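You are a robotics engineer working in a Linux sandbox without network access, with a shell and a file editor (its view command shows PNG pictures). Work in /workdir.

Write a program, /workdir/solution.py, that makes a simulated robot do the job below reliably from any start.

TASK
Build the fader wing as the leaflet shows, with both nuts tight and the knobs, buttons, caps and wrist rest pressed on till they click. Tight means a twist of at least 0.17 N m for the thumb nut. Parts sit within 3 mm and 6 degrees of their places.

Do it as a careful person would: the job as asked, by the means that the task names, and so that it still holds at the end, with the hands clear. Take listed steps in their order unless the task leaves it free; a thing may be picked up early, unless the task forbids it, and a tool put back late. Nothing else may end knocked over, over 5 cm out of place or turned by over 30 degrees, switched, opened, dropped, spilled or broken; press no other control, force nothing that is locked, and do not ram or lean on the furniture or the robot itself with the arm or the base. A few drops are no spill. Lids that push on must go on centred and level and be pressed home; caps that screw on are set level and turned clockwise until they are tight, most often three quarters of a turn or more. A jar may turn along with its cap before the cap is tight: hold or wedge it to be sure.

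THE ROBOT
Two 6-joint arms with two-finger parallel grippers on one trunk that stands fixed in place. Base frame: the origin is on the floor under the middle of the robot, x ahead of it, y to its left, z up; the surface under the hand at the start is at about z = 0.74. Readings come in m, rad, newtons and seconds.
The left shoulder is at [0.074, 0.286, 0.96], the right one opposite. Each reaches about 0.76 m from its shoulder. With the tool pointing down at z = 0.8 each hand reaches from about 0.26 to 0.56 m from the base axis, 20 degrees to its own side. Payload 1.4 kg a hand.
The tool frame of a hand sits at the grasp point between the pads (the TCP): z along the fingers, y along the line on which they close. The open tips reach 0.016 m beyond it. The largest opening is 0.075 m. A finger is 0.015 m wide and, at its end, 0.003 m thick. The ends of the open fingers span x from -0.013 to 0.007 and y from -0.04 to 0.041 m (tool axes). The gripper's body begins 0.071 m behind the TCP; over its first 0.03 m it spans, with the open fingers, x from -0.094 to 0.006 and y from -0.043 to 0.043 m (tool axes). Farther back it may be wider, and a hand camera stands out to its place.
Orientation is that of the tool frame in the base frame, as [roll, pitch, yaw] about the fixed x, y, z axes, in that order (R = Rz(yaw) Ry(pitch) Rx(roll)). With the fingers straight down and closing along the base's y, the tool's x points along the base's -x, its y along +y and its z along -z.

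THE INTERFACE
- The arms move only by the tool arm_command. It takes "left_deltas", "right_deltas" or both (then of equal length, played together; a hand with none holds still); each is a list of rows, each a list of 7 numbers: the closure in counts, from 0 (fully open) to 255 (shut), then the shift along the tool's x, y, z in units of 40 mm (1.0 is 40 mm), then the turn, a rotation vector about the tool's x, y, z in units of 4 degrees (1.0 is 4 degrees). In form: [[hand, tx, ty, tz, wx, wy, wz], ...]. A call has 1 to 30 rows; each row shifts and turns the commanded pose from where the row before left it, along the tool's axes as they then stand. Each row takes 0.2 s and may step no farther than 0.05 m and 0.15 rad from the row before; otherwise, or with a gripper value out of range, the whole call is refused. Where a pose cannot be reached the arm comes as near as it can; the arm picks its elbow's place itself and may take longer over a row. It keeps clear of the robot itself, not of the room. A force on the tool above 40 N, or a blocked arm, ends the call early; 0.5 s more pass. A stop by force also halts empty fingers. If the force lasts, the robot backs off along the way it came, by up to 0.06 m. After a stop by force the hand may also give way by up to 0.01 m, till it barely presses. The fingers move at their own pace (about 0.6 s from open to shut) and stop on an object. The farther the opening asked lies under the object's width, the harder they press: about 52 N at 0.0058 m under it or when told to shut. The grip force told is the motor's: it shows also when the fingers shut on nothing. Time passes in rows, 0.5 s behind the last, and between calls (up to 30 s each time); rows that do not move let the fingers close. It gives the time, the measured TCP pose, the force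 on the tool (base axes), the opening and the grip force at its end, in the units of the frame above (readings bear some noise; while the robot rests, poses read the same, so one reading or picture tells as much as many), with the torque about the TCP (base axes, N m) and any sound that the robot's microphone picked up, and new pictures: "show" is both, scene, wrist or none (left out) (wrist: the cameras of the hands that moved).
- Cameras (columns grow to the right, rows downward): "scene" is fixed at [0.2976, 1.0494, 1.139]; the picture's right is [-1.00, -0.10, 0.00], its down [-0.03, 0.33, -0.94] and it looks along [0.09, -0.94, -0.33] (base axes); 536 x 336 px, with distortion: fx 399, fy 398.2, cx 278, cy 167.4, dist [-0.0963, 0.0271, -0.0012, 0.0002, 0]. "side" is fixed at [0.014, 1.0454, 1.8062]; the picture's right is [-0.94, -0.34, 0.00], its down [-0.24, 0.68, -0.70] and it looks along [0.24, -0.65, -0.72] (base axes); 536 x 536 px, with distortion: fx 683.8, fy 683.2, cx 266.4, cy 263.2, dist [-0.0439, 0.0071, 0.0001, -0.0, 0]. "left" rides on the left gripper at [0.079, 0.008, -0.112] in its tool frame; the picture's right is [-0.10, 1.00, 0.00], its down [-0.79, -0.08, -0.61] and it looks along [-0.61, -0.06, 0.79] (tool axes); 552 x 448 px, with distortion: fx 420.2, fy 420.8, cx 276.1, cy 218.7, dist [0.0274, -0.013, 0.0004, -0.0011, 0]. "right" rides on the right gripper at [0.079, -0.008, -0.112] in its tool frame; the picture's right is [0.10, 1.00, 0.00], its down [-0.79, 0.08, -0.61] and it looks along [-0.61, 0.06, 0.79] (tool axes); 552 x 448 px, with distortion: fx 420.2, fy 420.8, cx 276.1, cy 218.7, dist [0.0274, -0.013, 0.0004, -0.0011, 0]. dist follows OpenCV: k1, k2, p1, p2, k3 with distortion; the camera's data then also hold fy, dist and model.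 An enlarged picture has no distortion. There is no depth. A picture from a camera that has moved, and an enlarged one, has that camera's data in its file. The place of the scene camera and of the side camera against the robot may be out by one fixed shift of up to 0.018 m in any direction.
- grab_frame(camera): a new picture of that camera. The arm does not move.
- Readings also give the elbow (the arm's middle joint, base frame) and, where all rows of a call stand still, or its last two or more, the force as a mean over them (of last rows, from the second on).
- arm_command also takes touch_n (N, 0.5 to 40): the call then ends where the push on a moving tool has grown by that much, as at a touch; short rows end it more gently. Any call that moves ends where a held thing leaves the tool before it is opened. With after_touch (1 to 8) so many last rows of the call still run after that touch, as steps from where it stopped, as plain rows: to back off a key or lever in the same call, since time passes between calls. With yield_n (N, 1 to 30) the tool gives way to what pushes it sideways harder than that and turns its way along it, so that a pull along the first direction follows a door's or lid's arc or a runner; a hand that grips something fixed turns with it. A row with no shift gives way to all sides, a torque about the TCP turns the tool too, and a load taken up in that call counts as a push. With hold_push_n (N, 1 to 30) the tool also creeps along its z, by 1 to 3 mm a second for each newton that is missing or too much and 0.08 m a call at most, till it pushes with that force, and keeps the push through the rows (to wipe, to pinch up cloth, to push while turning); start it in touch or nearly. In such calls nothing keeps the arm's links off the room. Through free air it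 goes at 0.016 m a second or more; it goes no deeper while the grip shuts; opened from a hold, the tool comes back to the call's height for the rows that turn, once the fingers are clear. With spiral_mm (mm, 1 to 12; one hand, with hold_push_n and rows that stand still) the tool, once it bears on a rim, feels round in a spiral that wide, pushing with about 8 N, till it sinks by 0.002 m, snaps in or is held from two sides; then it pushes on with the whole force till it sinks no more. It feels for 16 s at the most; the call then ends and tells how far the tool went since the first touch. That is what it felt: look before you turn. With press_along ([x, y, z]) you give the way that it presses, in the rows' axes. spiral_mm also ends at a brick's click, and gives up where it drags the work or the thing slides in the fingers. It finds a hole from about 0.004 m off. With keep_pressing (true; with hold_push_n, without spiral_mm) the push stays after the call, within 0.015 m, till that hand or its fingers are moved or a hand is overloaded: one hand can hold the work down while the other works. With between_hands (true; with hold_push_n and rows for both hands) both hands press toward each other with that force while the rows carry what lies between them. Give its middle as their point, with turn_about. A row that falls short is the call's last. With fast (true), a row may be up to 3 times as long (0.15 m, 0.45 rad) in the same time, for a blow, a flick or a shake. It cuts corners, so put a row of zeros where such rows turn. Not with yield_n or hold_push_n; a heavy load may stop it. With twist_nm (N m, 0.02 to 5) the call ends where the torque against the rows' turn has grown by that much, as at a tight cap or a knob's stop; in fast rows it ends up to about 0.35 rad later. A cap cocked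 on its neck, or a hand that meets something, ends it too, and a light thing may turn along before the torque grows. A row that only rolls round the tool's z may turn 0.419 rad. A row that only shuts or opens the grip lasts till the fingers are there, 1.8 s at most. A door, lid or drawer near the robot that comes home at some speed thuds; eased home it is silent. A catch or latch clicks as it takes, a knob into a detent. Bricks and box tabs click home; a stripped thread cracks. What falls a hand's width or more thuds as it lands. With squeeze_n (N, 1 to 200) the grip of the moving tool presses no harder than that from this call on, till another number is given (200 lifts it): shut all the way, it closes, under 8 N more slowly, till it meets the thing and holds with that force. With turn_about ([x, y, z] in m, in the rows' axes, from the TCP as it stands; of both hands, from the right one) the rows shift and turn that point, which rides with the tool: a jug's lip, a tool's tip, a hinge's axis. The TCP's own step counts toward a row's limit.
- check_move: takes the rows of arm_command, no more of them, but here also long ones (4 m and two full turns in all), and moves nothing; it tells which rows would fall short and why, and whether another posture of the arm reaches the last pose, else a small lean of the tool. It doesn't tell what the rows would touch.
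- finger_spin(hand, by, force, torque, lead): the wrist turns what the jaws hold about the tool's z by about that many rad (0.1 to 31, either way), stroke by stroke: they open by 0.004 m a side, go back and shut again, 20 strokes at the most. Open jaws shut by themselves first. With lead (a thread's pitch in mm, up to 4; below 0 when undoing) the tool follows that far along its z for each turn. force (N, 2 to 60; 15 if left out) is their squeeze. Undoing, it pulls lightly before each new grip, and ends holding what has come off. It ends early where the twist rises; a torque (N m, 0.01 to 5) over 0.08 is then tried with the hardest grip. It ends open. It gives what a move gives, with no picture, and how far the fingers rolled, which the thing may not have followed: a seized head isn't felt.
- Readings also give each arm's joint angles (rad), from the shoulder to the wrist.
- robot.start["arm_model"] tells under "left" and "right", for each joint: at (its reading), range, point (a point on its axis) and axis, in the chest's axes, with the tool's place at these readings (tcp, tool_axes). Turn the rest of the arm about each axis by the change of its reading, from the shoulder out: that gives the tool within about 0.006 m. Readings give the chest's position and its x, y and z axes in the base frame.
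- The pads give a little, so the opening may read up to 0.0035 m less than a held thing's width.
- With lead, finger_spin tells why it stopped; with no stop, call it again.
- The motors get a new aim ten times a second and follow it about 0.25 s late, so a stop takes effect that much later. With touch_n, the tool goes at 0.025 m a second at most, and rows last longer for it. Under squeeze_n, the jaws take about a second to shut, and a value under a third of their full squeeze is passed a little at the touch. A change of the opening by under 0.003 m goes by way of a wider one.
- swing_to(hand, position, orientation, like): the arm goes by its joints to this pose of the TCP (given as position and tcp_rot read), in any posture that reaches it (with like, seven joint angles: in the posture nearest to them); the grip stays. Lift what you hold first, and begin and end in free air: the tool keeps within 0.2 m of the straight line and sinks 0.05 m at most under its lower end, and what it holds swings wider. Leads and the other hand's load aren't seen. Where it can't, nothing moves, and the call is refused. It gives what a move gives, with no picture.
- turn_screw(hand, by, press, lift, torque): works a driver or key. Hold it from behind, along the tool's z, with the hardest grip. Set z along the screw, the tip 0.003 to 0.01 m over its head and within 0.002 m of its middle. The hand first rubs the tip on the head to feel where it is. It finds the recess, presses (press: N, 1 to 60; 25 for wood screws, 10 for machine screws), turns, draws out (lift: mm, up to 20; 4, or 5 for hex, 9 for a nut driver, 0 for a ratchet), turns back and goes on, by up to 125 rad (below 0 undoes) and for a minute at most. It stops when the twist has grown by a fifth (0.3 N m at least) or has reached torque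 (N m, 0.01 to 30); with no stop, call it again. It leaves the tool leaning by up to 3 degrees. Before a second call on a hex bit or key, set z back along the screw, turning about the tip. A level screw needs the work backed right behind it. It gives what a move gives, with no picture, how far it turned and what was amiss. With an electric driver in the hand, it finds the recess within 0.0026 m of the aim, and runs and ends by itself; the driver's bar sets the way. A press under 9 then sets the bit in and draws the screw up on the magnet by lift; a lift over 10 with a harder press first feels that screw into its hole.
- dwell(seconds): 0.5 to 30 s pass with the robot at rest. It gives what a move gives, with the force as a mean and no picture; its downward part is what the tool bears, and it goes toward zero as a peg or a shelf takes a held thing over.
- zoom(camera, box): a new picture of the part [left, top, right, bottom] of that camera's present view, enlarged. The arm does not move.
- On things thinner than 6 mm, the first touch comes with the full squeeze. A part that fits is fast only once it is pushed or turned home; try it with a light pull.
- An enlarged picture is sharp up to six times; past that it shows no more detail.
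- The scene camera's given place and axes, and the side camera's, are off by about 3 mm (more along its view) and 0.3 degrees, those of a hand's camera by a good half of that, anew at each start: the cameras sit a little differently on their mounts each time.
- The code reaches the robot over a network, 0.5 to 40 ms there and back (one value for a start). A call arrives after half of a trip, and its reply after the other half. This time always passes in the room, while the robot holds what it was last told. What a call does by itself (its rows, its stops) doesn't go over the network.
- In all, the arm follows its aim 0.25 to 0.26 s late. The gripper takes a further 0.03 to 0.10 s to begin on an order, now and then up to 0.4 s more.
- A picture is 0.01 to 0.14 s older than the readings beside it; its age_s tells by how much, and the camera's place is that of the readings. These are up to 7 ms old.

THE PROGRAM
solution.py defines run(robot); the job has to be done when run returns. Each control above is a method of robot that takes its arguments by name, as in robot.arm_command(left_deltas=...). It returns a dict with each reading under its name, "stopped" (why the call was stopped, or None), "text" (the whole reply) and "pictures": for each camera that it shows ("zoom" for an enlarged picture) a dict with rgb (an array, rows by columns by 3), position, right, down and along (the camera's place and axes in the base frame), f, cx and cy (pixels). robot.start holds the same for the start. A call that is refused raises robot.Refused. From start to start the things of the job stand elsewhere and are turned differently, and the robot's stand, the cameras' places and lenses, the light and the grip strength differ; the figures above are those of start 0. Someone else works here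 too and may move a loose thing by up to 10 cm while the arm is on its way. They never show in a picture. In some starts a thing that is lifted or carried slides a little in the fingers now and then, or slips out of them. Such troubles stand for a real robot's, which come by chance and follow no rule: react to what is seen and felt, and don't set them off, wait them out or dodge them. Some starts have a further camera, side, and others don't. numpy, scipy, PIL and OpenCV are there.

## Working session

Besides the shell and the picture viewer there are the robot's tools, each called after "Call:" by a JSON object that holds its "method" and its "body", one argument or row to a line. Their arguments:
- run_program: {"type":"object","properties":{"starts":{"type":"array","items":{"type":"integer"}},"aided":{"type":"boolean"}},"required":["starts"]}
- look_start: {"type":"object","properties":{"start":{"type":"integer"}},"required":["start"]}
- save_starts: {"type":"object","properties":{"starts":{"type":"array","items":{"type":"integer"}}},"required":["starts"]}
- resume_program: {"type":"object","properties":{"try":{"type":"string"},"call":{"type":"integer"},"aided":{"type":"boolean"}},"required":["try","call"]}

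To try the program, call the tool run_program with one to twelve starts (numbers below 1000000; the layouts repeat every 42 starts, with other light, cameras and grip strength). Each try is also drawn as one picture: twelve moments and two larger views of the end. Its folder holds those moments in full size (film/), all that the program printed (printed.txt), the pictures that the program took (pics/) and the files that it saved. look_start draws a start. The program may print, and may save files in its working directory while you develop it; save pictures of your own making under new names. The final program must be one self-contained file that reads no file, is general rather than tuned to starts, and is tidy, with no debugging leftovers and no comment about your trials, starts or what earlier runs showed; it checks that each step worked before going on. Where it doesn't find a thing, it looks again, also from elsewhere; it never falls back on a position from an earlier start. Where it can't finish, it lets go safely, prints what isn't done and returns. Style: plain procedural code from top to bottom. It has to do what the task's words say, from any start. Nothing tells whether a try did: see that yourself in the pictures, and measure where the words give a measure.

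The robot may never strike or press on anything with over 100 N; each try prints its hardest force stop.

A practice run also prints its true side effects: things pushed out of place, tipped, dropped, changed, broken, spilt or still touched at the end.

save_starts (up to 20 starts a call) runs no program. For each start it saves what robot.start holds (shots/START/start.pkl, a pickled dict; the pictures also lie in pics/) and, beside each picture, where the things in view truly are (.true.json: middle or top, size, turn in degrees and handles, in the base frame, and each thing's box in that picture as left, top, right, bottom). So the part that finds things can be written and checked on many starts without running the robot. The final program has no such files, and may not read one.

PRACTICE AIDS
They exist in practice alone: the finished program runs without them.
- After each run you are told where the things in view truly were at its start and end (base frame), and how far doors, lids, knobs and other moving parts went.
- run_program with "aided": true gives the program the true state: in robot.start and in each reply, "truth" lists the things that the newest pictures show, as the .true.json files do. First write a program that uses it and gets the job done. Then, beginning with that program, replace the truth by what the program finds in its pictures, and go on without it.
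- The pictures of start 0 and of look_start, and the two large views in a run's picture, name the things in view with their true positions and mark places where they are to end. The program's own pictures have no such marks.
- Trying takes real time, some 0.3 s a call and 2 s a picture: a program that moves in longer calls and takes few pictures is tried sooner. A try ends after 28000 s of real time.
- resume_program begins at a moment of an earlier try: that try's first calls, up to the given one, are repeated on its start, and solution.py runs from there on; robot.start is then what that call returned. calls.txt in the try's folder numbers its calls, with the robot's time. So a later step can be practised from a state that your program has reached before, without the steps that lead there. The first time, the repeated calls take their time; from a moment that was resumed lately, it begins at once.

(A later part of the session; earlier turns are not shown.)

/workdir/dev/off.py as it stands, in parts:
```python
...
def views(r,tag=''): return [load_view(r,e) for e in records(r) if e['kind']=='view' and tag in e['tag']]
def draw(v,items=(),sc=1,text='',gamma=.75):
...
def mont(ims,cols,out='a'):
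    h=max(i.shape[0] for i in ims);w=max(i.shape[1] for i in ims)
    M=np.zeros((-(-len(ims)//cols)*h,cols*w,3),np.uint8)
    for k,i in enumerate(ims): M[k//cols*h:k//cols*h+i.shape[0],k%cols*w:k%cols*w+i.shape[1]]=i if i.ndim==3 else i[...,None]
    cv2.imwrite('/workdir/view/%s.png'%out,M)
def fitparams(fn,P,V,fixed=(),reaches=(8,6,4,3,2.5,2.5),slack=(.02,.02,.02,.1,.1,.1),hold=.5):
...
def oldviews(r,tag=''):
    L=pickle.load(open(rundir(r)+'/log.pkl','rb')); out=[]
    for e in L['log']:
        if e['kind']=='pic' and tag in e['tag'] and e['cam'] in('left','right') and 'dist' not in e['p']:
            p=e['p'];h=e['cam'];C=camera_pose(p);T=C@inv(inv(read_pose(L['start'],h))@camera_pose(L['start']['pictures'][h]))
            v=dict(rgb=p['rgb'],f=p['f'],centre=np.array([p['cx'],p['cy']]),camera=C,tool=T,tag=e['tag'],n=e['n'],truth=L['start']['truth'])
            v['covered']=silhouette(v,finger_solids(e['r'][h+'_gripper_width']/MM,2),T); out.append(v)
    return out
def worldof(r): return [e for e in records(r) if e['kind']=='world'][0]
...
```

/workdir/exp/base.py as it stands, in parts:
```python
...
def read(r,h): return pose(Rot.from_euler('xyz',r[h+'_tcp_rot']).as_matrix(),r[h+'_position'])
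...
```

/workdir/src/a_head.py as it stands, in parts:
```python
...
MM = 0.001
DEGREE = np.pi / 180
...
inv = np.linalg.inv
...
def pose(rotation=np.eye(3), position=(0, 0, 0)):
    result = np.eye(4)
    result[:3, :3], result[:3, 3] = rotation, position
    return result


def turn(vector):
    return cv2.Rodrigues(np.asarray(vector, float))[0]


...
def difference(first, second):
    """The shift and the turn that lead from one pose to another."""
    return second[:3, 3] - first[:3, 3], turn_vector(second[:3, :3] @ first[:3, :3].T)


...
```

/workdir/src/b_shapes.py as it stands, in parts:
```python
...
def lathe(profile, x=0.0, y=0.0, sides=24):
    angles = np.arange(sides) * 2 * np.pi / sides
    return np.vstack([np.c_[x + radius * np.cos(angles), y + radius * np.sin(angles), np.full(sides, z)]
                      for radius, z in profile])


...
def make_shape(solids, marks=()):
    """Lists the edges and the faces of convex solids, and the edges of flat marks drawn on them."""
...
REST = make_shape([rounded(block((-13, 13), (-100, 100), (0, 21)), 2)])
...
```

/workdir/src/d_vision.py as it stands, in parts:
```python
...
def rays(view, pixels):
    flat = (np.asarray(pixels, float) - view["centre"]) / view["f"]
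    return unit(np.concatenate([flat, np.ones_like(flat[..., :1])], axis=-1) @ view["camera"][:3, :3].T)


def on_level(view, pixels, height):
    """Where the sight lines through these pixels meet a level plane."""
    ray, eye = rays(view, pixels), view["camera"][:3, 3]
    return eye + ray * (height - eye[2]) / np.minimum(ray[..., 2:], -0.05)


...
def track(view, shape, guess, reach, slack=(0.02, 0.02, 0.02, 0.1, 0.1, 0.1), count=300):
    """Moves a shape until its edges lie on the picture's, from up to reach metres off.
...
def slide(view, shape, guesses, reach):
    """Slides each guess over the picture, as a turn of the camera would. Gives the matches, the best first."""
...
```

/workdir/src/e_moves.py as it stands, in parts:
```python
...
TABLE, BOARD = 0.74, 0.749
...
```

```bash
cd /workdir && cat dev/x0.py dev/x3.py dev/hooks.py dev/off.py tools/build.sh
```

```text
def setup(robot):
    robot=Recorder(robot); L,R=(new_arm(robot,s) for s in('left','right'))
    park(R); DEV['tag']='cal'; C=calibrate(L,find_chassis(L),.05)
    T0=robot.start['truth']; Ct=pose(position=[*[t for t in T0 if 'chassis' in t['name']][0]['centre'][:2],.749]); DEV['W']=C@inv(Ct); DEV['T0']=T0
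    note('world',np.r_[difference(Ct,C)]*1000); keep('world',C=C,W=DEV['W'],truth=T0)
    return robot,L,R,C
def tpose(t): return DEV['W']@pose(turn(Z*(t['yaw']+90)*DEGREE),[*t['centre'][:2],t['foot_top_z'][0]])
def st(arm,tag,ref=None):
    r=arm['reply'];s=arm['side']
    note(tag,np.r_[difference(ref,tool_pose(arm))]*1000 if ref is not None else '','F',r[s+'_ft_force'],'M',r[s+'_moment'],'w',arm['width']*1000,r[s+'_grip_force'])
def near(arm,name,k=0): return tpose(sorted([t for t in DEV['T0'] if name in t['name'] and t['tilt']<3],key=lambda t:abs(norm(np.array(t['centre'])[:2]-arm['foot'][:2])-.33))[k])
def grip(point,spin,pitch):
    A=pointing_down(spin*DEGREE,pitch*DEGREE); return pose(A,(np.array(point)-A@[1,0,11])*MM)
def pick(arm,name,P,shape,G,span,sym=1,w=.04,reach=.012):
    P=max((P@pose(turn(Z*k*2*np.pi/sym)) for k in range(sym)),key=lambda P:-abs(joints_for(arm,P@G)[5]))
    set_opening(arm,.06); note('== margin',name,reach_margin(arm,shifted(P@G,Z*.04)))
    travel(arm,shifted(P@G,Z*.04),.86); DEV['tag']='pre '+name
    v=look(arm,carry(P,Z*.01),span); P2,s=track(v,shape,slide(v,shape,[P],reach)[0],.002,(.003,.003,.0001,.001,.001,.05)); 
    e=v['camera'][:3,3]; P2=pose(turn(Z*heading(P2[:3,0])),e+(P2[:3,3]-e)*(P[2,3]-e[2])/(P2[2,3]-e[2]))
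    if span>.1: P2,s=track(v,shape,P2,.002,count=1000)
    note('seen',float(s),np.r_[difference(P,P2)]*1000); P=P2
    set_opening(arm,w); glide(arm,shifted(P@G,Z*.001)); line_up(arm,np.eye(4),P@G,(-.0012,.0012),.001,.03); st(arm,'at',P@G); set_opening(arm,0); st(arm,'gripped',P@G)
    H=inv(tool_pose(arm))@P; H[1,3]=inv(G)[1,3]; DEV['tag']='shut '+name; look(arm,carry(P,Z*.01),span)
    glide(arm,shifted(P@G,Z*.04)); DEV['tag']='held '+name; st(arm,'lifted',shifted(P@G,Z*.04))
    v=look(arm,carry(tool_pose(arm)@H,Z*.01),span); P2,s=track(v,shape,v['tool']@H,.002,(.002,.001,.002 if span>.1 else .0001,.02,.02,.02)); note('held',float(s),np.r_[difference(H,inv(v['tool'])@P2)]*1000)
    return inv(v['tool'])@P2
def sight(arm,name,shape,H,S,seat,span):
    DEV['tag']='hover '+name; C=S['C']
    v=look(arm,(tool_pose(arm)@H)[:3,3],span); P2,s=track(v,shape,v['tool']@H,.001,(.001,.001,.001,.01,.01,.01) if span>.11 else(.001,.001,.0001,.003,.003,.01),count=1000); H=inv(v['tool'])@P2
    v['covered']|=silhouette(v,shape['solids'],P2); C2,s2=track(v,S['shape'],C,.003,count=1000)
    note('  sight',float(s),float(s2),np.r_[difference(C,C2)]*1000,'rel',np.r_[difference(C2@seat,P2)]*1000)
    if s2>.65 and name!='plate': S['C']=C2
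    return H
def put(arm,name,shape,H,S,seat,mouth,clear,span,forces,tol=(.0005,.02),opening=.03):
    seat=pose(position=np.array(seat)*MM)
    travel(arm,shifted(S['C']@seat@inv(H),Z*clear),.87); H=sight(arm,name,shape,H,S,seat,span)
    glide(arm,shifted(S['C']@seat@inv(H),Z*(mouth+.004))); H=sight(arm,name,shape,H,S,seat,span)
    line_up(arm,H,shifted(S['C']@seat,Z*mouth),(.0008,.0035),*tol); H=sight(arm,name,shape,H,S,seat,span)
    line_up(arm,H,shifted(S['C']@seat,Z*mouth),(.0004,.004),*tol)
    T=S['C']@seat@inv(H); p=(S['C']@seat)[:3,3]
    nod(arm,p,p[2]+mouth-.003-(tool_pose(arm)@H)[2,3]); st(arm,'  in',T)
    glide(arm,T,.003,False); st(arm,'  down',T)
    for F in forces: press(arm,T,carry(T,np.array([.001,0,.011])),F); st(arm,'  F%d'%F,T)
    H=sight(arm,name,shape,H,S,seat,span)
    if name=='nut':
        for k in range(3):
            r=arm['robot'].finger_spin(hand='left',by=25,force=30,torque=.22,lead=1); take_reply(arm,r); note(r['text'][:400].replace('\n','|')); st(arm,'spun',T); DEV['tag']='spun'; look(arm,p,.06)
        arm['aim']=arm['joints']
    set_opening(arm,opening); glide(arm,shifted(tool_pose(arm),Z*.03),free=False); set_opening(arm,.07); DEV['tag']='put '+name; look(arm,p,span*.7)
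    return T,p
def run(robot):
    robot,arm,R,C=setup(robot); S=dict(C=C,shape=CHASSIS); six=[t for t in DEV['T0'] if 'rest' in t['name']][0]['tilt']>3; FF=(5,10,16,22,28,34,0)
    for k,y in enumerate((-54,18)):
        H=pick(arm,'fader',near(arm,'motor',k),FADER,grip((-5,0,14.5),0,15),.12)
        put(arm,'fader',FADER,H,S,(-30.6,y,10.7),.0055,.032,.13,(3,8,0),(.0004,.005),.022)
    H=pick(arm,'plate',near(arm,'plate'),PLATE,grip((12,0,11.5),90,0),.2)
    put(arm,'plate',PLATE,H,S,(15,0,33.3),.0187,.04,.2,(3,8,0),(.0006,.006))
    S['shape']=make_shape(CHASSIS['solids']+[x+[15,0,33.3] for x in PLATE['solids']],[x+[15,0,33.3] for x in PLATE['marks']])
    if six:
        H=pick(arm,'nut',C@pose(position=(-.061,-.345,0)),NUT,grip((0,0,9),0,0),.05,24)
        put(arm,'nut',NUT,H,S,(-20,90,46),.006,.02,.1,(2,5,2),opening=.04)
    H=pick(arm,'button',near(arm,'button'),BUTTON,grip((0,0,9),0,0),.05,4)
    put(arm,'button',BUTTON,H,S,(63,54,37),.006,.02,.1,FF)
    H=pick(arm,'knob',near(arm,'green'),KNOB,grip((0,0,12),0,0),.05,24)
    put(arm,'knob',KNOB,H,S,(99,-18,36.5),.0118,.025,.1,FF)
    H=pick(arm,'cap',near(arm,'cap'),CAP,grip((0,0,9.5),0,0),.05,2)
    put(arm,'cap',CAP,H,S,(-45.8,18,37.5),.010,.025,.1,FF)
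    if not six:
        H=pick(arm,'rest',near(arm,'rest'),REST,grip((0,0,17),-90,0),.2,2,.05)
        T,p=put(arm,'rest',REST,H,S,(-111.2,0,20.3),.0101,.03,.2,FF,(.0006,.008),.04)
        set_opening(arm,.01)
        for F in FF: press(arm,shifted(T,Z*.009),p,F); st(arm,'  top F%d'%F,T)
        glide(arm,shifted(T,Z*.05))
    set_opening(arm,.07); DEV['tag']='end'
    for yaw in(0,60): travel(arm,viewpoint(arm,C[:3,3]+Z*.03,leaning(arm,C[:3,3],yaw,20),.28),.88); look(arm,C[:3,3]+Z*.03,.16)
import pickle as _pk, time as _tm, os as _os
np.set_printoptions(precision=1,suppress=True,linewidth=220)
DEV=dict(n=0,t=0,truth=None,tag='',f=None)
def note(*a,level=1):
    s=' '.join('%.3f'%x if isinstance(x,float) else str(x) for x in a)
    with open('log.txt','a') as f: print(('' if level==1 else '    .. ')+'[%d]'%DEV['n'],s,file=f)
def keep(kind,**d):
    with open('log.pkl','ab') as f: _pk.dump(dict(kind=kind,n=DEV['n'],tag=DEV['tag'],**d),f)
def keep_view(arm,view):
    view['n']=DEV['n']; view['width']=arm['width']; view['side']=arm['side']
    keep('view',view={k:v for k,v in view.items() if k not in('rgb','covered')},truth=DEV['truth'])
class Recorder:
    def __init__(s,r): s.r=r; s.start=r.start; s.Refused=r.Refused; DEV['truth']=r.start.get('truth')
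    def __getattr__(s,name):
        def call(**k):
            r=getattr(s.r,name)(**k); DEV['n']+=1
            if r.get('truth') is not None: DEV['truth']=r['truth']
            if name not in('zoom','grab_frame'):
                keep('call',name=name,args={a:b for a,b in k.items() if 'deltas' not in a},r={a:b for a,b in r.items() if a not in('pictures','truth')})
                odd={a:b for a,b in r.items() if not a.startswith(('left_','right_','chest','time_s','text','pictures','truth','left joints','right joints','stops so','stopped in')) and b}
                if odd: note('!!',name,str(odd)[:330])
            return r
        return call
def things(name): return [t for t in DEV['truth'] if name in t['name']]
# offline helpers: exec(open('/workdir/dev/off.py').read())
import os
os.environ['OMP_NUM_THREADS']=os.environ['OPENBLAS_NUM_THREADS']='1'
import glob,pickle,sys,time,json
for _f in sorted(glob.glob('/workdir/src/*.py'))+['/workdir/dev/hooks.py']: exec(compile(open(_f).read(),_f,'exec'))
def note(*a,level=1):
    if level<=VERB: print(*['%.3f'%x if isinstance(x,float) else x for x in a])
def keep(*a,**k): pass
VERB=0
def rundir(r): return r if '/' in str(r) else sorted(glob.glob('/workdir/runs/%s*'%r))[0]
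def records(r):
    out=[]
    with open(rundir(r)+'/log.pkl','rb') as f:
        while True:
            try: out.append(pickle.load(f))
            except (EOFError,pickle.UnpicklingError): break
    F=sorted(glob.glob(rundir(r)+'/pics/*_zoom.png'),key=lambda f:int(os.path.basename(f).split('_')[0])); V=[e for e in out if e['kind']=='view']
    for e,f in zip(V,F[-len(V):] if len(F)>len(V)+1 else F): e['file']=f
    return out
def load_view(r,e):
    v=dict(e['view']); v['rgb']=cv2.imread(e['file'])[:,:,::-1].copy(); v['tag']=e['tag']; v['file']=e['file']; v['truth']=e['truth']
    v['covered']=silhouette(v,finger_solids(v['width']/MM,1.5),v['tool']); return v
def views(r,tag=''): return [load_view(r,e) for e in records(r) if e['kind']=='view' and tag in e['tag']]
def draw(v,items=(),sc=1,text='',gamma=.75):
    im=cv2.resize((255*(v['rgb'][:,:,::-1]/255.)**gamma).astype(np.uint8),None,fx=sc,fy=sc,interpolation=cv2.INTER_CUBIC if sc>=1 else cv2.INTER_AREA)
    for shape,T in items:
        P,W=outline(v,shape,T,1500)
        if not len(P): continue
        P=carry(T,P); a,g,w=find_edges(v,P,W@T[:3,:3].T,2)
        for u,dd,ww in zip(project(v,P),g,w): cv2.circle(im,tuple(((u+.5)*sc*16-8).astype(int)),8,(0,255,255) if ww>0 and abs(dd)<1.2 else (255,0,255),-1,cv2.LINE_AA,4)
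    cv2.putText(im,'%s %s'%(v.get('n',''),text),(3,13),cv2.FONT_HERSHEY_SIMPLEX,.45,(0,255,255),1)
    return im
def mont(ims,cols,out='a'):
    h=max(i.shape[0] for i in ims);w=max(i.shape[1] for i in ims)
    M=np.zeros((-(-len(ims)//cols)*h,cols*w,3),np.uint8)
    for k,i in enumerate(ims): M[k//cols*h:k//cols*h+i.shape[0],k%cols*w:k%cols*w+i.shape[1]]=i if i.ndim==3 else i[...,None]
    cv2.imwrite('/workdir/view/%s.png'%out,M)
def fitparams(fn,P,V,fixed=(),reaches=(8,6,4,3,2.5,2.5),slack=(.02,.02,.02,.1,.1,.1),hold=.5):
    names=[k for k in P if k not in fixed]
    for reach in reaches:
        So,Ma=fn(P); m=make_shape(So,Ma); V0=np.vstack(list(So)+list(Ma)); D=[]
        for k in names:
            So,Ma=fn({**P,k:P[k]+.01}); D.append((np.vstack(list(So)+list(Ma))-V0)/.01*MM)
        D=np.stack(D,2); A=np.eye(len(names))*hold*reach**2; b=np.zeros(len(names)); sc=[]
        for v in V:
            d=norm(v['T'][:3,3]-v['camera'][:3,3])/v['f']
            v['T'],s=track(v,m,v['T'],(reach+2)*d,slack,1000); sc.append(s); T=v['T']
            Q,W=outline(v,m,T,2000); e,f=v['dev_edge']; Q=carry(T,Q)
            a,g,w=find_edges(v,Q,W@T[:3,:3].T,reach); G=pixel_rates(v,Q,a); W=np.sqrt(w/(1+(g/(reach*.4))**2)**2)
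            Dp=D[m['index'][e,0]]*f[:,None,None]+D[m['index'][e,1]]*(1-f[:,None,None])
            J=np.c_[G,np.cross(Q-Q.mean(0),G)]*W[:,None]; K=np.einsum('ij,ijk->ik',G@T[:3,:3],Dp)*W[:,None]
            K-=J@np.linalg.lstsq(J,K,rcond=1e-4)[0]; A+=K.T@K; b+=K.T@(g*W)
        for k,dx in zip(names,np.linalg.solve(A,b)): P[k]+=dx
    print({k:round(float(v),2) for k,v in P.items()}); print([round(float(s),2) for s in sc])
    return make_shape(*fn(P))
def oldviews(r,tag=''):
    L=pickle.load(open(rundir(r)+'/log.pkl','rb')); out=[]
    for e in L['log']:
        if e['kind']=='pic' and tag in e['tag'] and e['cam'] in('left','right') and 'dist' not in e['p']:
            p=e['p'];h=e['cam'];C=camera_pose(p);T=C@inv(inv(read_pose(L['start'],h))@camera_pose(L['start']['pictures'][h]))
            v=dict(rgb=p['rgb'],f=p['f'],centre=np.array([p['cx'],p['cy']]),camera=C,tool=T,tag=e['tag'],n=e['n'],truth=L['start']['truth'])
            v['covered']=silhouette(v,finger_solids(e['r'][h+'_gripper_width']/MM,2),T); out.append(v)
    return out
def worldof(r): return [e for e in records(r) if e['kind']=='world'][0]
R15=['015_start%d'%k for k in(0,2,4,5,6,11,16,18)]
#!/bin/bash
# build.sh [extra files...]  -> dev build;  build.sh final -> stripped build
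cd /workdir
if [ "$1" = final ]; then cat src/*.py | grep -v '#dev$' | grep -v '^\s*note(' > solution.py; else cat src/*.py dev/hooks.py "$@" > solution.py; fi
python -m py_compile solution.py && wc -l solution.py
```

```bash
cd /workdir && cat > /tmp/a.py <<'E'
exec(open('/workdir/dev/off.py').read())
V=views('016_start6')
for v in V: 
    if 'cal' not in v['tag']: print(v['n'],v['tag'],end='; ')
print()
ims=[draw(v,sc=.75,text=v['tag']) for v in V if 'nut' in v['tag']]
mont(ims,4)
E
python /tmp/a.py; ls view | head -30
```

```text
30 pre fader; 40 shut fader; 42 held fader; 44 hover fader; 46 hover fader; 51 hover fader; 60 hover fader; 64 put fader; 68 pre fader; 86 shut fader; 88 held fader; 91 hover fader; 93 hover fader; 102 hover fader; 108 hover fader; 112 put fader; 116 pre plate; 132 shut plate; 134 held plate; 137 hover plate; 139 hover plate; 154 hover plate; 174 hover plate; 178 put plate; 182 pre nut; 200 shut nut; 202 held nut; 205 hover nut; 207 hover nut; 222 hover nut; 242 hover nut; 244 spun; 246 spun; 248 spun; 252 put nut; 255 pre button; 273 shut button; 275 held button; 278 hover button; 280 hover button; 295 hover button; 310 hover button; 314 put button; 317 pre knob; 333 shut knob; 335 held knob; 337 hover knob; 339 hover knob; 354 hover knob; 378 hover knob; 382 put knob; 386 pre cap; 404 shut cap; 406 held cap; 409 hover cap; 411 hover cap; 426 hover cap; 450 hover cap; 454 put cap; 458 end; 460 end; 
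a.png
b.png
```

View /workdir/view/a.png

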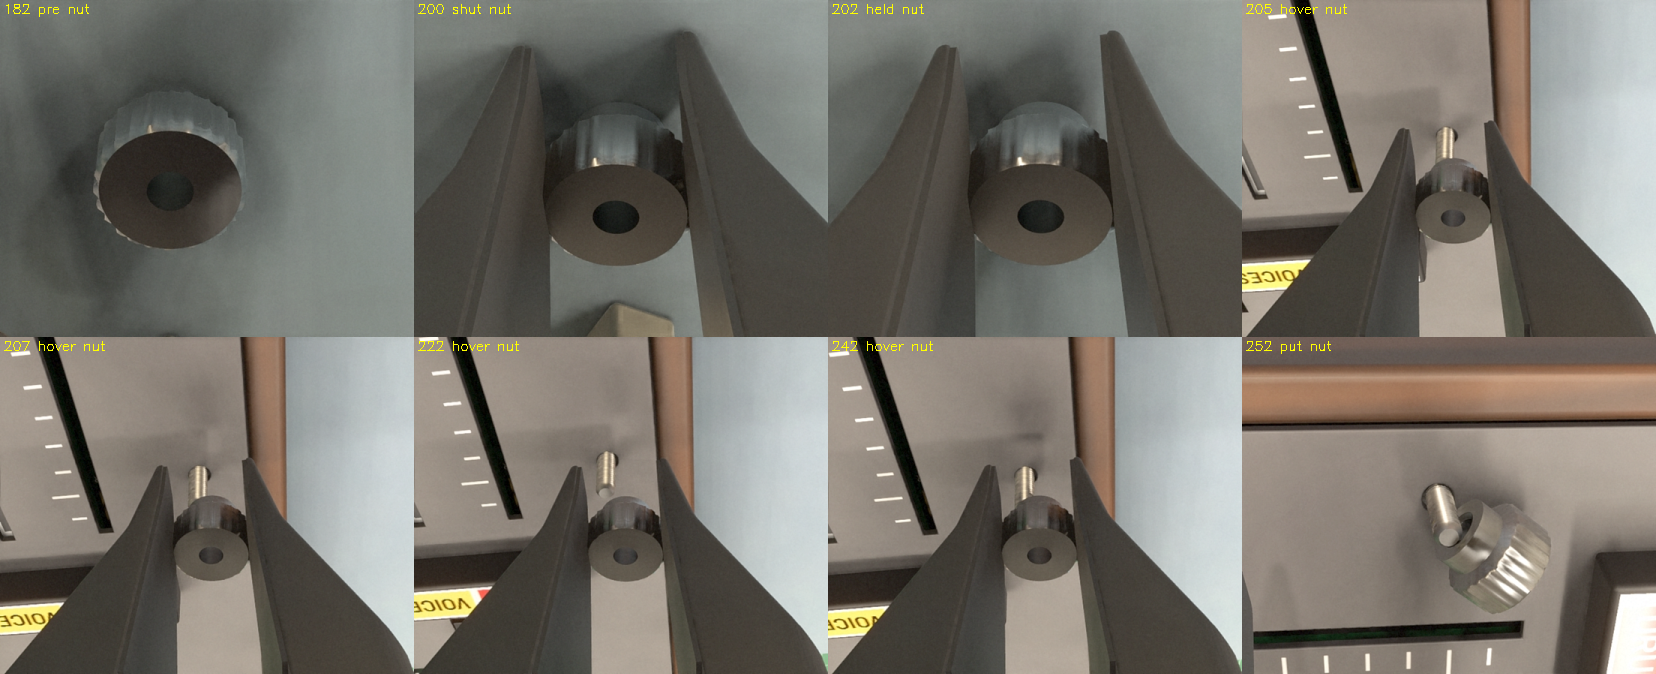

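```bash
cd /workdir && cat > /tmp/a.py <<'E'
exec(open('/workdir/dev/off.py').read())
V={v['n']:v for v in views('016_start6')}
def fn(P):
    return [lathe([(P['rc'],0),(P['rc'],P['z0'])]),lathe([(P['rb'],P['z0']),(P['rh'],P['z0']+1.),(P['rh'],P['h']-1.),(P['rt'],P['h'])])],[lathe([(P['ho'],P['h']+.1)],sides=16),lathe([(P['hb'],-.1)],sides=16)[::-1]]
P=dict(rc=7.5,z0=7,rb=10,rh=10.6,h=18,rt=10,ho=3.2,hb=4.)
m=make_shape(*fn(P))
def init(v,px,rpx,R=np.eye(3),z=18):
    d=10e-3*v['f']/rpx; p=v['camera'][:3,3]+rays(v,np.array(px))*d
    return pose(R,p-R@Z*z*MM)
V[182]['T']=init(V[182],(170/.75,190/.75),72/.75); V[202]['T']=init(V[202],(212/.75,214/.75),72/.75); V[200]['T']=init(V[200],(202/.75,214/.75),72/.75)
print(V[182]['T'][:3,3]*1000,V[200]['T'][:3,3]*1000)
C=worldof('016_start6')['C']
v=V[252]; best=(None,0)
c=on_level(v,np.array([(1495-1242)/.75,(552-337)/.75]),BOARD+.035+.0105)
for yaw in range(0,360,10):
  for t in(90,80,100):
    R=turn(Z*yaw*DEGREE)@turn(Y*t*DEGREE); g=pose(R,c-R@Z*.01)
    r=track(v,m,g,.003)
    if r[1]>best[1] and (v['camera'][:3,3]-c)@r[0][:3,2]<0: best=r
v['T']=best[0]; print(best[1])
W=[V[k] for k in(182,200,202,252)]
m=fitparams(fn,P,W,fixed=('rt',),reaches=(12,10,8,6,4,3,2.5,2.5),hold=.1)
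for v in W: print(v['T'][:3,3]*1000,v['T'][:3,2]*1000, (inv(v['tool'])@v['T'])[:3,3]*1000, v['width'])
mont([draw(v,[(m,v['T'])]) for v in W]+[draw(V[k]) for k in(244,246)],3)
E
python /tmp/a.py
```

```text
[370.  -64.  752.6] [370.6 -66.7 752.7]
0.5568181818181818
{'rc': 7.34, 'z0': 6.39, 'rb': 10.36, 'rh': 10.72, 'h': 16.53, 'rt': 10.0, 'ho': 3.3, 'hb': 4.36}
[0.81, 0.97, 0.93, 0.77]
[370.2 -64.4 753.6] [  7.7  -7.1 999.9] [-31.   -5.1  22.2] 0.0608
[371.5 -67.1 754.1] [-32.6 -15.1 999.4] [-12.1   1.4  13. ] 0.0205
[357.7 -46.2 756. ] [ 128.3 -211.5  968.9] [-12.    1.4  12.9] 0.0205
[419.8 371.  801.1] [ 776.2 -630.5    4.8] [-13.    0.7  47. ] 0.0705
```

View /workdir/view/a.png

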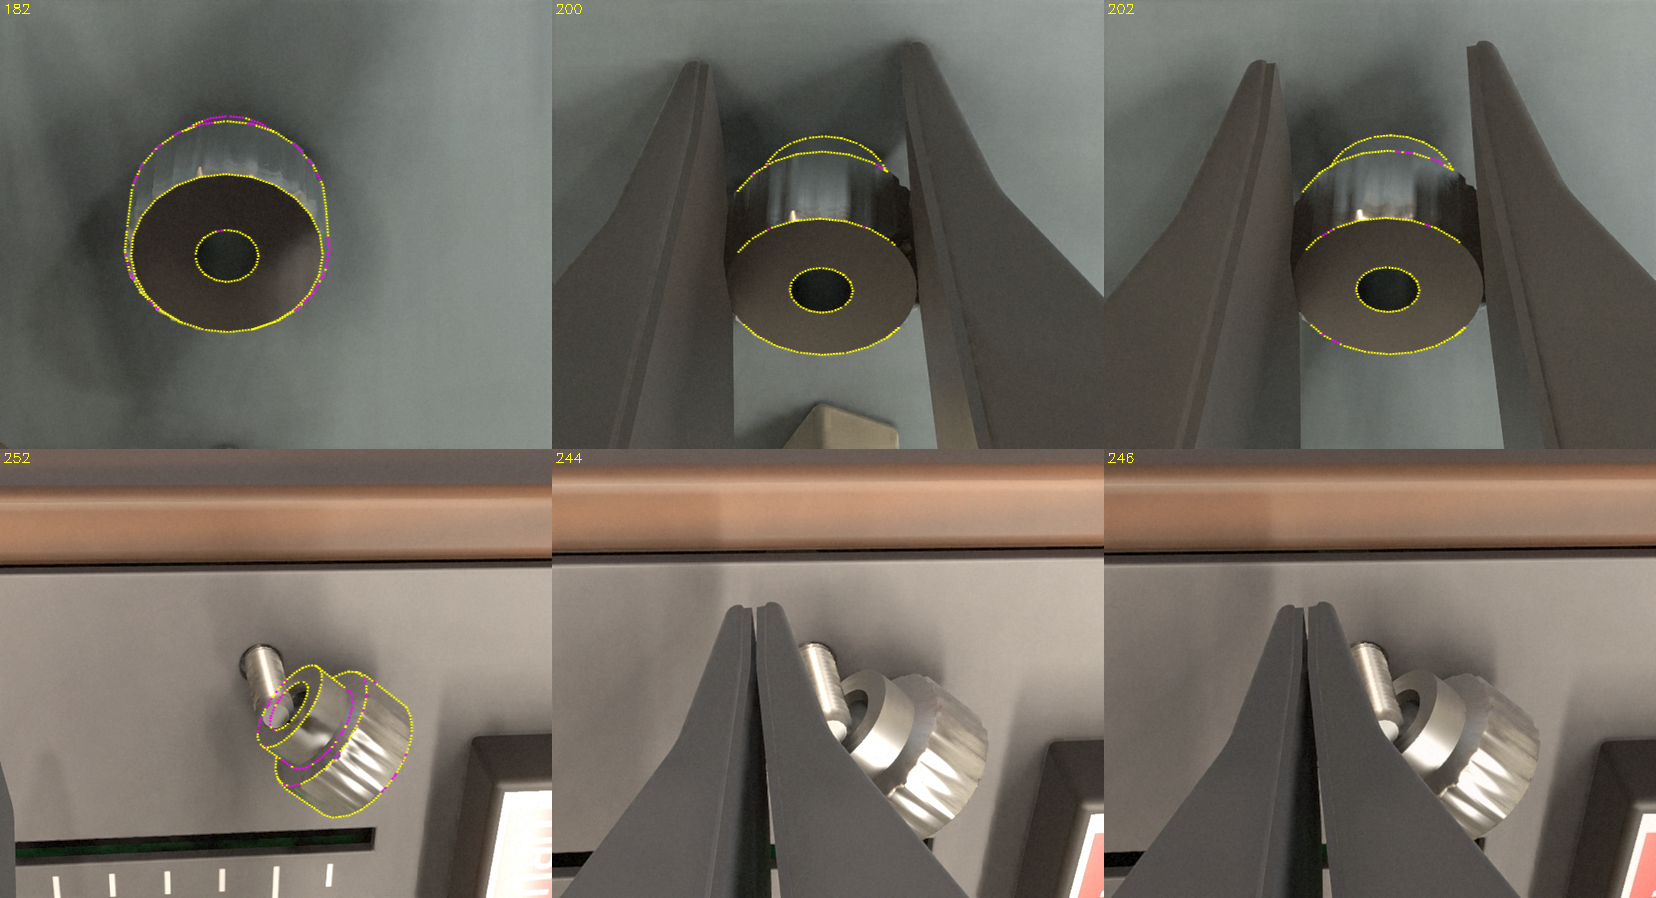

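```bash
cd /workdir && cat > /tmp/a.py <<'E'
exec(open('/workdir/dev/off.py').read())
V=views('016_start13')
ims=[draw(v,sc=.6,text=v['tag']) for v in V if any(k in v['tag'] for k in('rest','pre knob','held knob','put knob','pre cap','held cap','put cap','end'))]
mont(ims,5)
E
python /tmp/a.py
```

```text
(no output)
```

View /workdir/view/a.png

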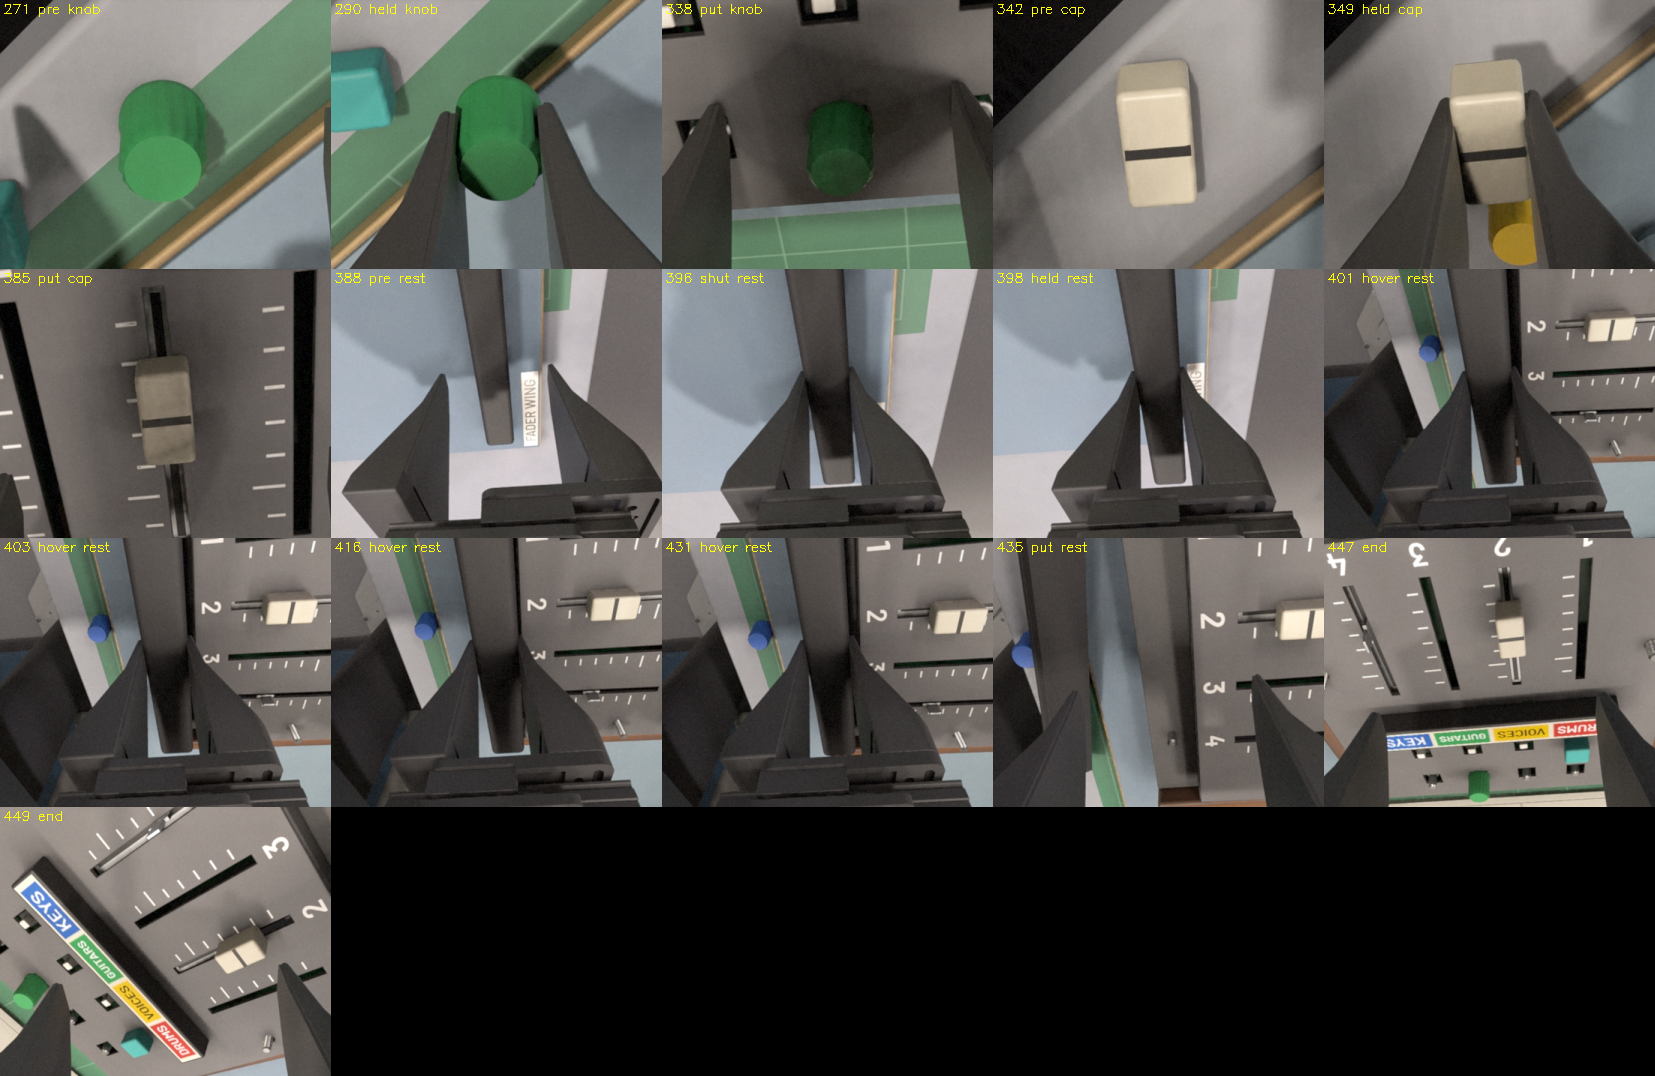

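```bash
cd /workdir && cat > /tmp/a.py <<'E'
exec(open('/workdir/dev/off.py').read())
w=worldof('016_start13'); seen=set()
for t in w['truth']:
    if t['name'] not in seen: seen.add(t['name']); print({k:v for k,v in t.items() if k not in('box','boxes')})
def tp(W,t): return W@pose(turn(Z*(t['yaw']+90)*DEGREE),[*t['centre'][:2],t['foot_top_z'][0]])
def fn(P): return [lathe([(P['r0'],0),(P['r1'],P['z1']),(P['r2'],19)])],[]
P=dict(r0=8.2,r1=7.6,z1=18,r2=7); m=make_shape(*fn(P)); W=[]
for r in('016_start13','016_start6'):
    w=worldof(r); t=[t for t in w['truth'] if 'green' in t['name']][0]
    for v in views(r,'pre knob')+views(r,'shut knob'):
        v['T']=slide(v,m,[tp(w['W'],t)],.012)[0]; W.append(v)
m=fitparams(fn,P,W,reaches=(12,10,8,6,4,3,2.5,2.5),hold=.1,slack=(.02,.02,.02,.003,.003,.003))
for v in W: print(v['T'][:3,3]*1000,v['T'][:3,2]*1000)
ims=[draw(v,[(m,v['T'])]) for v in W]
w=worldof('016_start13'); t=[t for t in w['truth'] if 'rest' in t['name']][0]
for v in views('016_start13','pre rest')+views('016_start13','shut rest'):
    T,s=track(v,REST,tp(w['W'],t),.005); print(s,np.r_[difference(tp(w['W'],t),T)]*1000); ims.append(draw(v,[(REST,T)]))
mont(ims,3)
E
python /tmp/a.py | cut -c1-330
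```

```text
{'name': 'fader wing chassis', 'centre': [0.44, 0.28, 0.775], 'size': [0.238, 0.25, 0.052], 'yaw': -90.0, 'tilt': 0, 'foot_top_z': [0.749, 0.801]}
{'name': 'face plate', 'centre': [0.474, 0.55, 0.758], 'size': [0.212, 0.219, 0.019], 'yaw': -90.0, 'tilt': 0, 'foot_top_z': [0.749, 0.768]}
{'name': 'motor fader', 'centre': [0.525, 0.105, 0.768], 'size': [0.016, 0.11, 0.037], 'yaw': -88.0, 'tilt': 0, 'foot_top_z': [0.749, 0.786]}
{'name': 'wrist rest', 'centre': [0.321, 0.55, 0.759], 'size': [0.2, 0.026, 0.021], 'yaw': -90.0, 'tilt': 0, 'foot_top_z': [0.749, 0.77]}
{'name': 'fader cap', 'centre': [0.675, 0.02, 0.747], 'size': [0.013, 0.024, 0.014], 'yaw': 77.0, 'tilt': 0, 'foot_top_z': [0.74, 0.754]}
{'name': 'mute button', 'centre': [0.479, -0.163, 0.746], 'size': [0.016, 0.016, 0.013], 'yaw': -163.0, 'tilt': 0, 'foot_top_z': [0.74, 0.753]}
{'name': 'green knob', 'centre': [0.261, 0.14, 0.749], 'size': [0.017, 0.016, 0.019], 'yaw': 110.0, 'tilt': 0, 'foot_top_z': [0.74, 0.759]}
{'name': 'red knob', 'centre': [0.405, -0.195, 0.749], 'size': [0.017, 0.016, 0.019], 'yaw': -149.0, 'tilt': 0, 'foot_top_z': [0.74, 0.759]}
{'name': 'blue knob', 'centre': [0.271, 0.272, 0.749], 'size': [0.017, 0.016, 0.019], 'yaw': -113.0, 'tilt': 0, 'foot_top_z': [0.74, 0.759]}
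{'r0': 8.59, 'r1': 7.97, 'z1': 16.54, 'r2': 6.92}
[0.86, 0.71, 0.78, 0.88]
[259.5 135.9 740.9] [  -3.7    7.1 1000. ]
[258.7 134.6 742.2] [ -4.4  20.6 999.8]
[316.7 -97.5 749.5] [   2.4   -2.5 1000. ]
[317.3 -97.1 749.4] [  -5.9   -5.8 1000. ]
0.9854368932038835 [-0.   2.4 -2.  -5.9  0.9  0.8]
1.0 [-0.9  0.  -1.6 -2.  -0.1  0.4]
```

View /workdir/view/a.png

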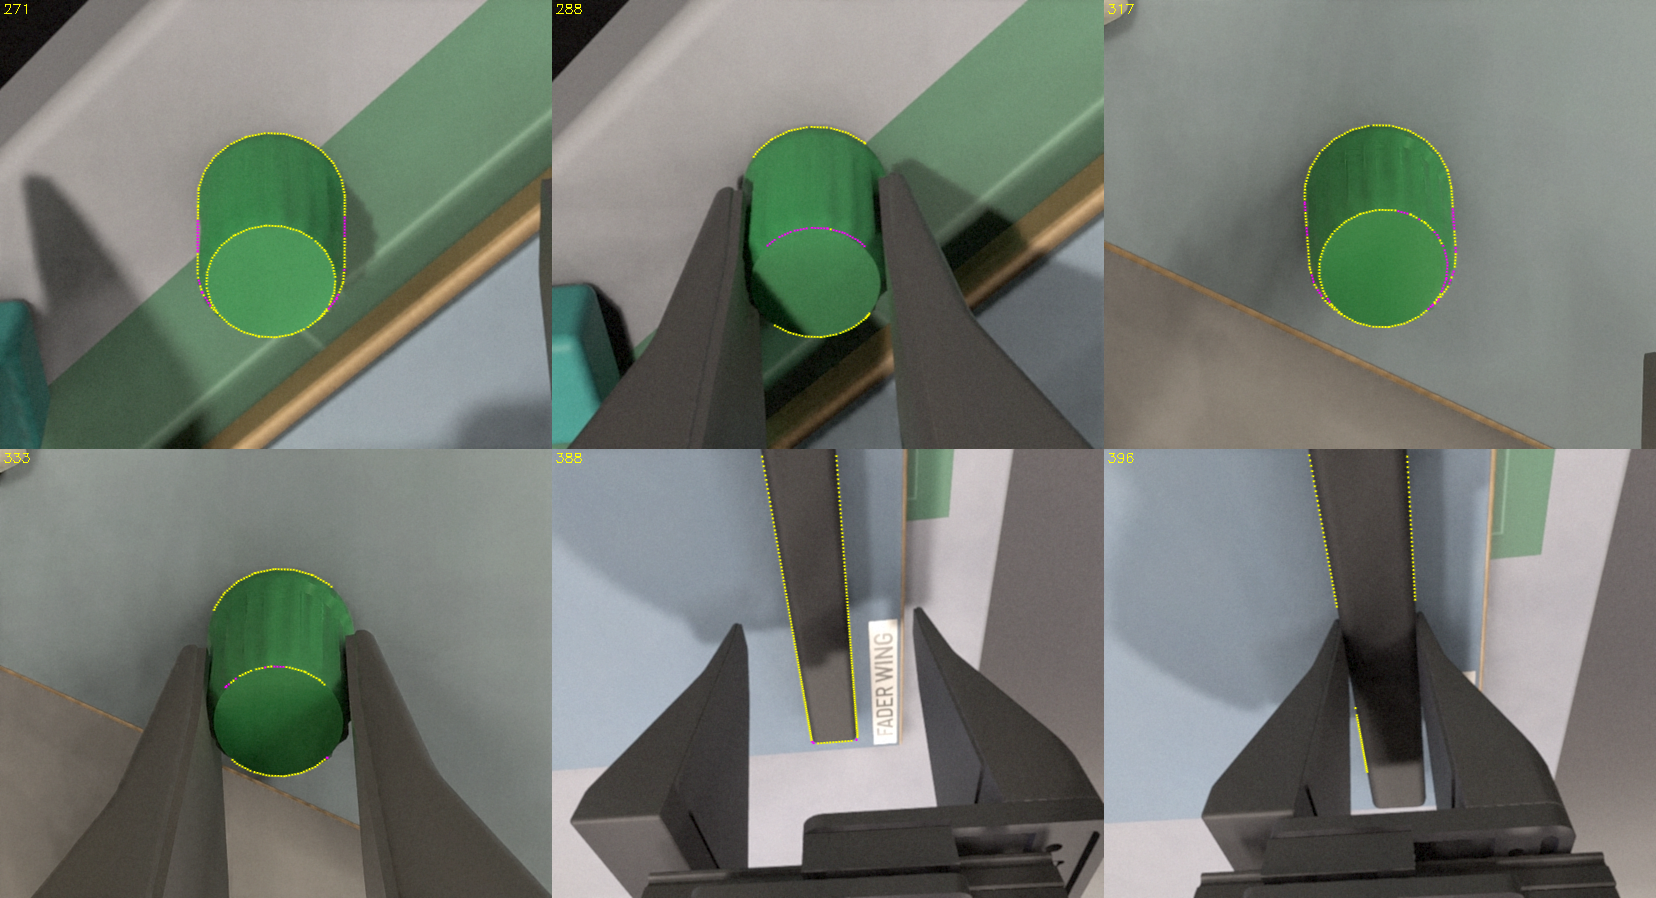

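```bash
cd /workdir && cat > /tmp/a.py <<'E'
exec(open('/workdir/dev/off.py').read())
ims=[]
for r in('008_start11','008_start19'):
    V=oldviews(r); print([(v['n'],v['tag']) for v in V])
    ims+=[draw(v,sc=.5,text=v['tag']) for v in V if not v['tag'].startswith(('pl','wr','ch'))]
mont(ims[:24],6)
E
python /tmp/a.py | cut -c1-700; tail -1 runs/016_start6/calls.txt | cut -c1-200;  tail -1 runs/015_start6/calls.txt | cut -c1-200
```

```text
[(5, 'motor fader 0 -93'), (8, 'motor fader 0 -93'), (11, 'motor fader 0 -93'), (14, 'motor fader 0 -93'), (17, 'motor fader 7 -104'), (20, 'motor fader 7 -104'), (23, 'motor fader 7 -104'), (27, 'motor fader 7 -104'), (30, 'fader cap 0 -2'), (33, 'fader cap 0 -2'), (37, 'fader cap 0 -2'), (40, 'fader cap 0 -2'), (43, 'mute button 0 -54'), (46, 'mute button 0 -54'), (50, 'mute button 0 -54'), (53, 'mute button 0 -54'), (56, 'green knob 0 15'), (59, 'green knob 0 15'), (63, 'green knob 0 15'), (66, 'green knob 0 15'), (69, 'fader cap 90 134'), (72, 'fader cap 90 134'), (76, 'fader cap 90 134'), (79, 'fader cap 90 134'), (83, 'red knob 89 175'), (86, 'red knob 89 175'), (90, 'red knob 89 175')
[(5, 'motor fader 90 -63'), (8, 'motor fader 90 -63'), (12, 'motor fader 90 -63'), (16, 'motor fader 90 -63'), (20, 'motor fader 0 -89'), (23, 'motor fader 0 -89'), (26, 'motor fader 0 -89'), (29, 'motor fader 0 -89'), (32, 'fader cap 0 0'), (35, 'fader cap 0 0'), (38, 'fader cap 0 0'), (41, 'fader cap 0 0'), (45, 'green knob 0 -101'), (48, 'green knob 0 -101'), (52, 'green knob 0 -101'), (56, 'green knob 0 -101'), (60, 'mute button 0 154'), (63, 'mute button 0 154'), (67, 'mute button 0 154'), (71, 'mute button 0 154'), (73, 'mute button 90 -116'), (76, 'mute button 90 -116'), (79, 'mute button 90 -116'), (82, 'mute button 90 -116')]
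460 856.9 s zoom
83 181.2 s check_move
```

View /workdir/view/a.png

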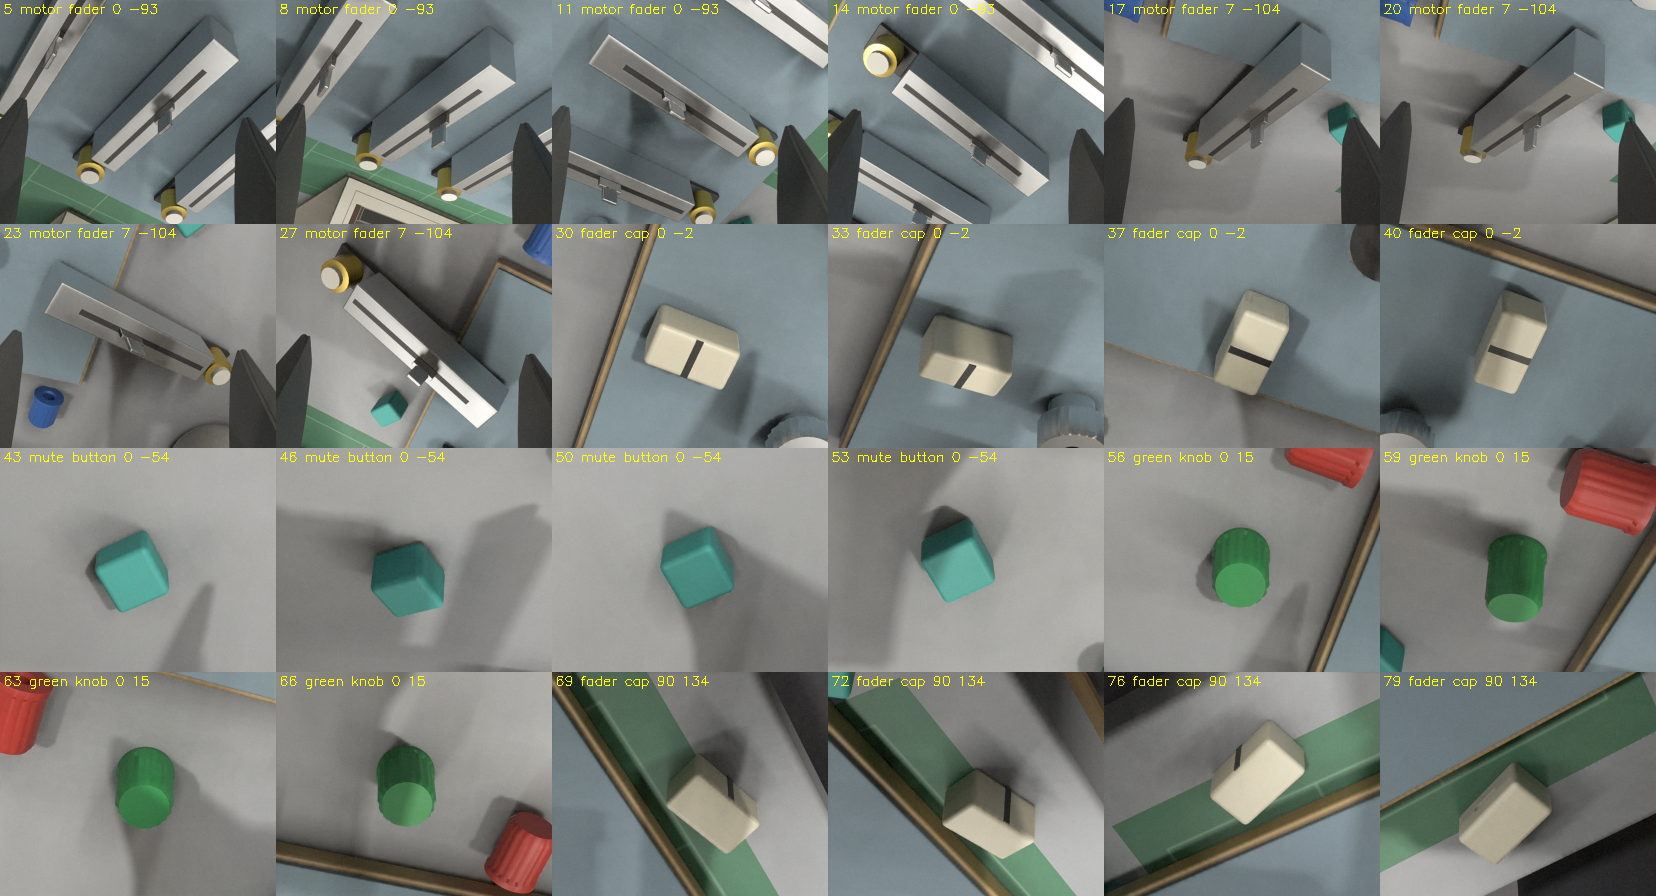

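```bash
cd /workdir && cat > /tmp/a.py <<'E'
exec(open('/workdir/dev/off.py').read())
ims=[]
for r in('008_start11','008_start19'):
    V=oldviews(r)
    ims+=[draw(v,sc=1,text=v['tag'])[90:360,130:410] for v in V if (' 90 ' in v['tag'] or ' 89 ' in v['tag']) and 'motor' not in v['tag']]
    print([(v['n'],v['tag']) for v in V if (' 90 ' in v['tag'] or ' 89 ' in v['tag']) and 'motor' not in v['tag']])
mont(ims[:24],6)
E
python /tmp/a.py | cut -c1-700
```

```text
[(69, 'fader cap 90 134'), (72, 'fader cap 90 134'), (76, 'fader cap 90 134'), (79, 'fader cap 90 134'), (83, 'red knob 89 175'), (86, 'red knob 89 175'), (90, 'red knob 89 175'), (93, 'red knob 89 175'), (97, 'mute button 90 58'), (100, 'mute button 90 58'), (103, 'mute button 90 58'), (106, 'mute button 90 58'), (109, 'blue knob 90 -2'), (112, 'blue knob 90 -2'), (116, 'blue knob 90 -2'), (120, 'blue knob 90 -2')]
[(73, 'mute button 90 -116'), (76, 'mute button 90 -116'), (79, 'mute button 90 -116'), (82, 'mute button 90 -116')]
```

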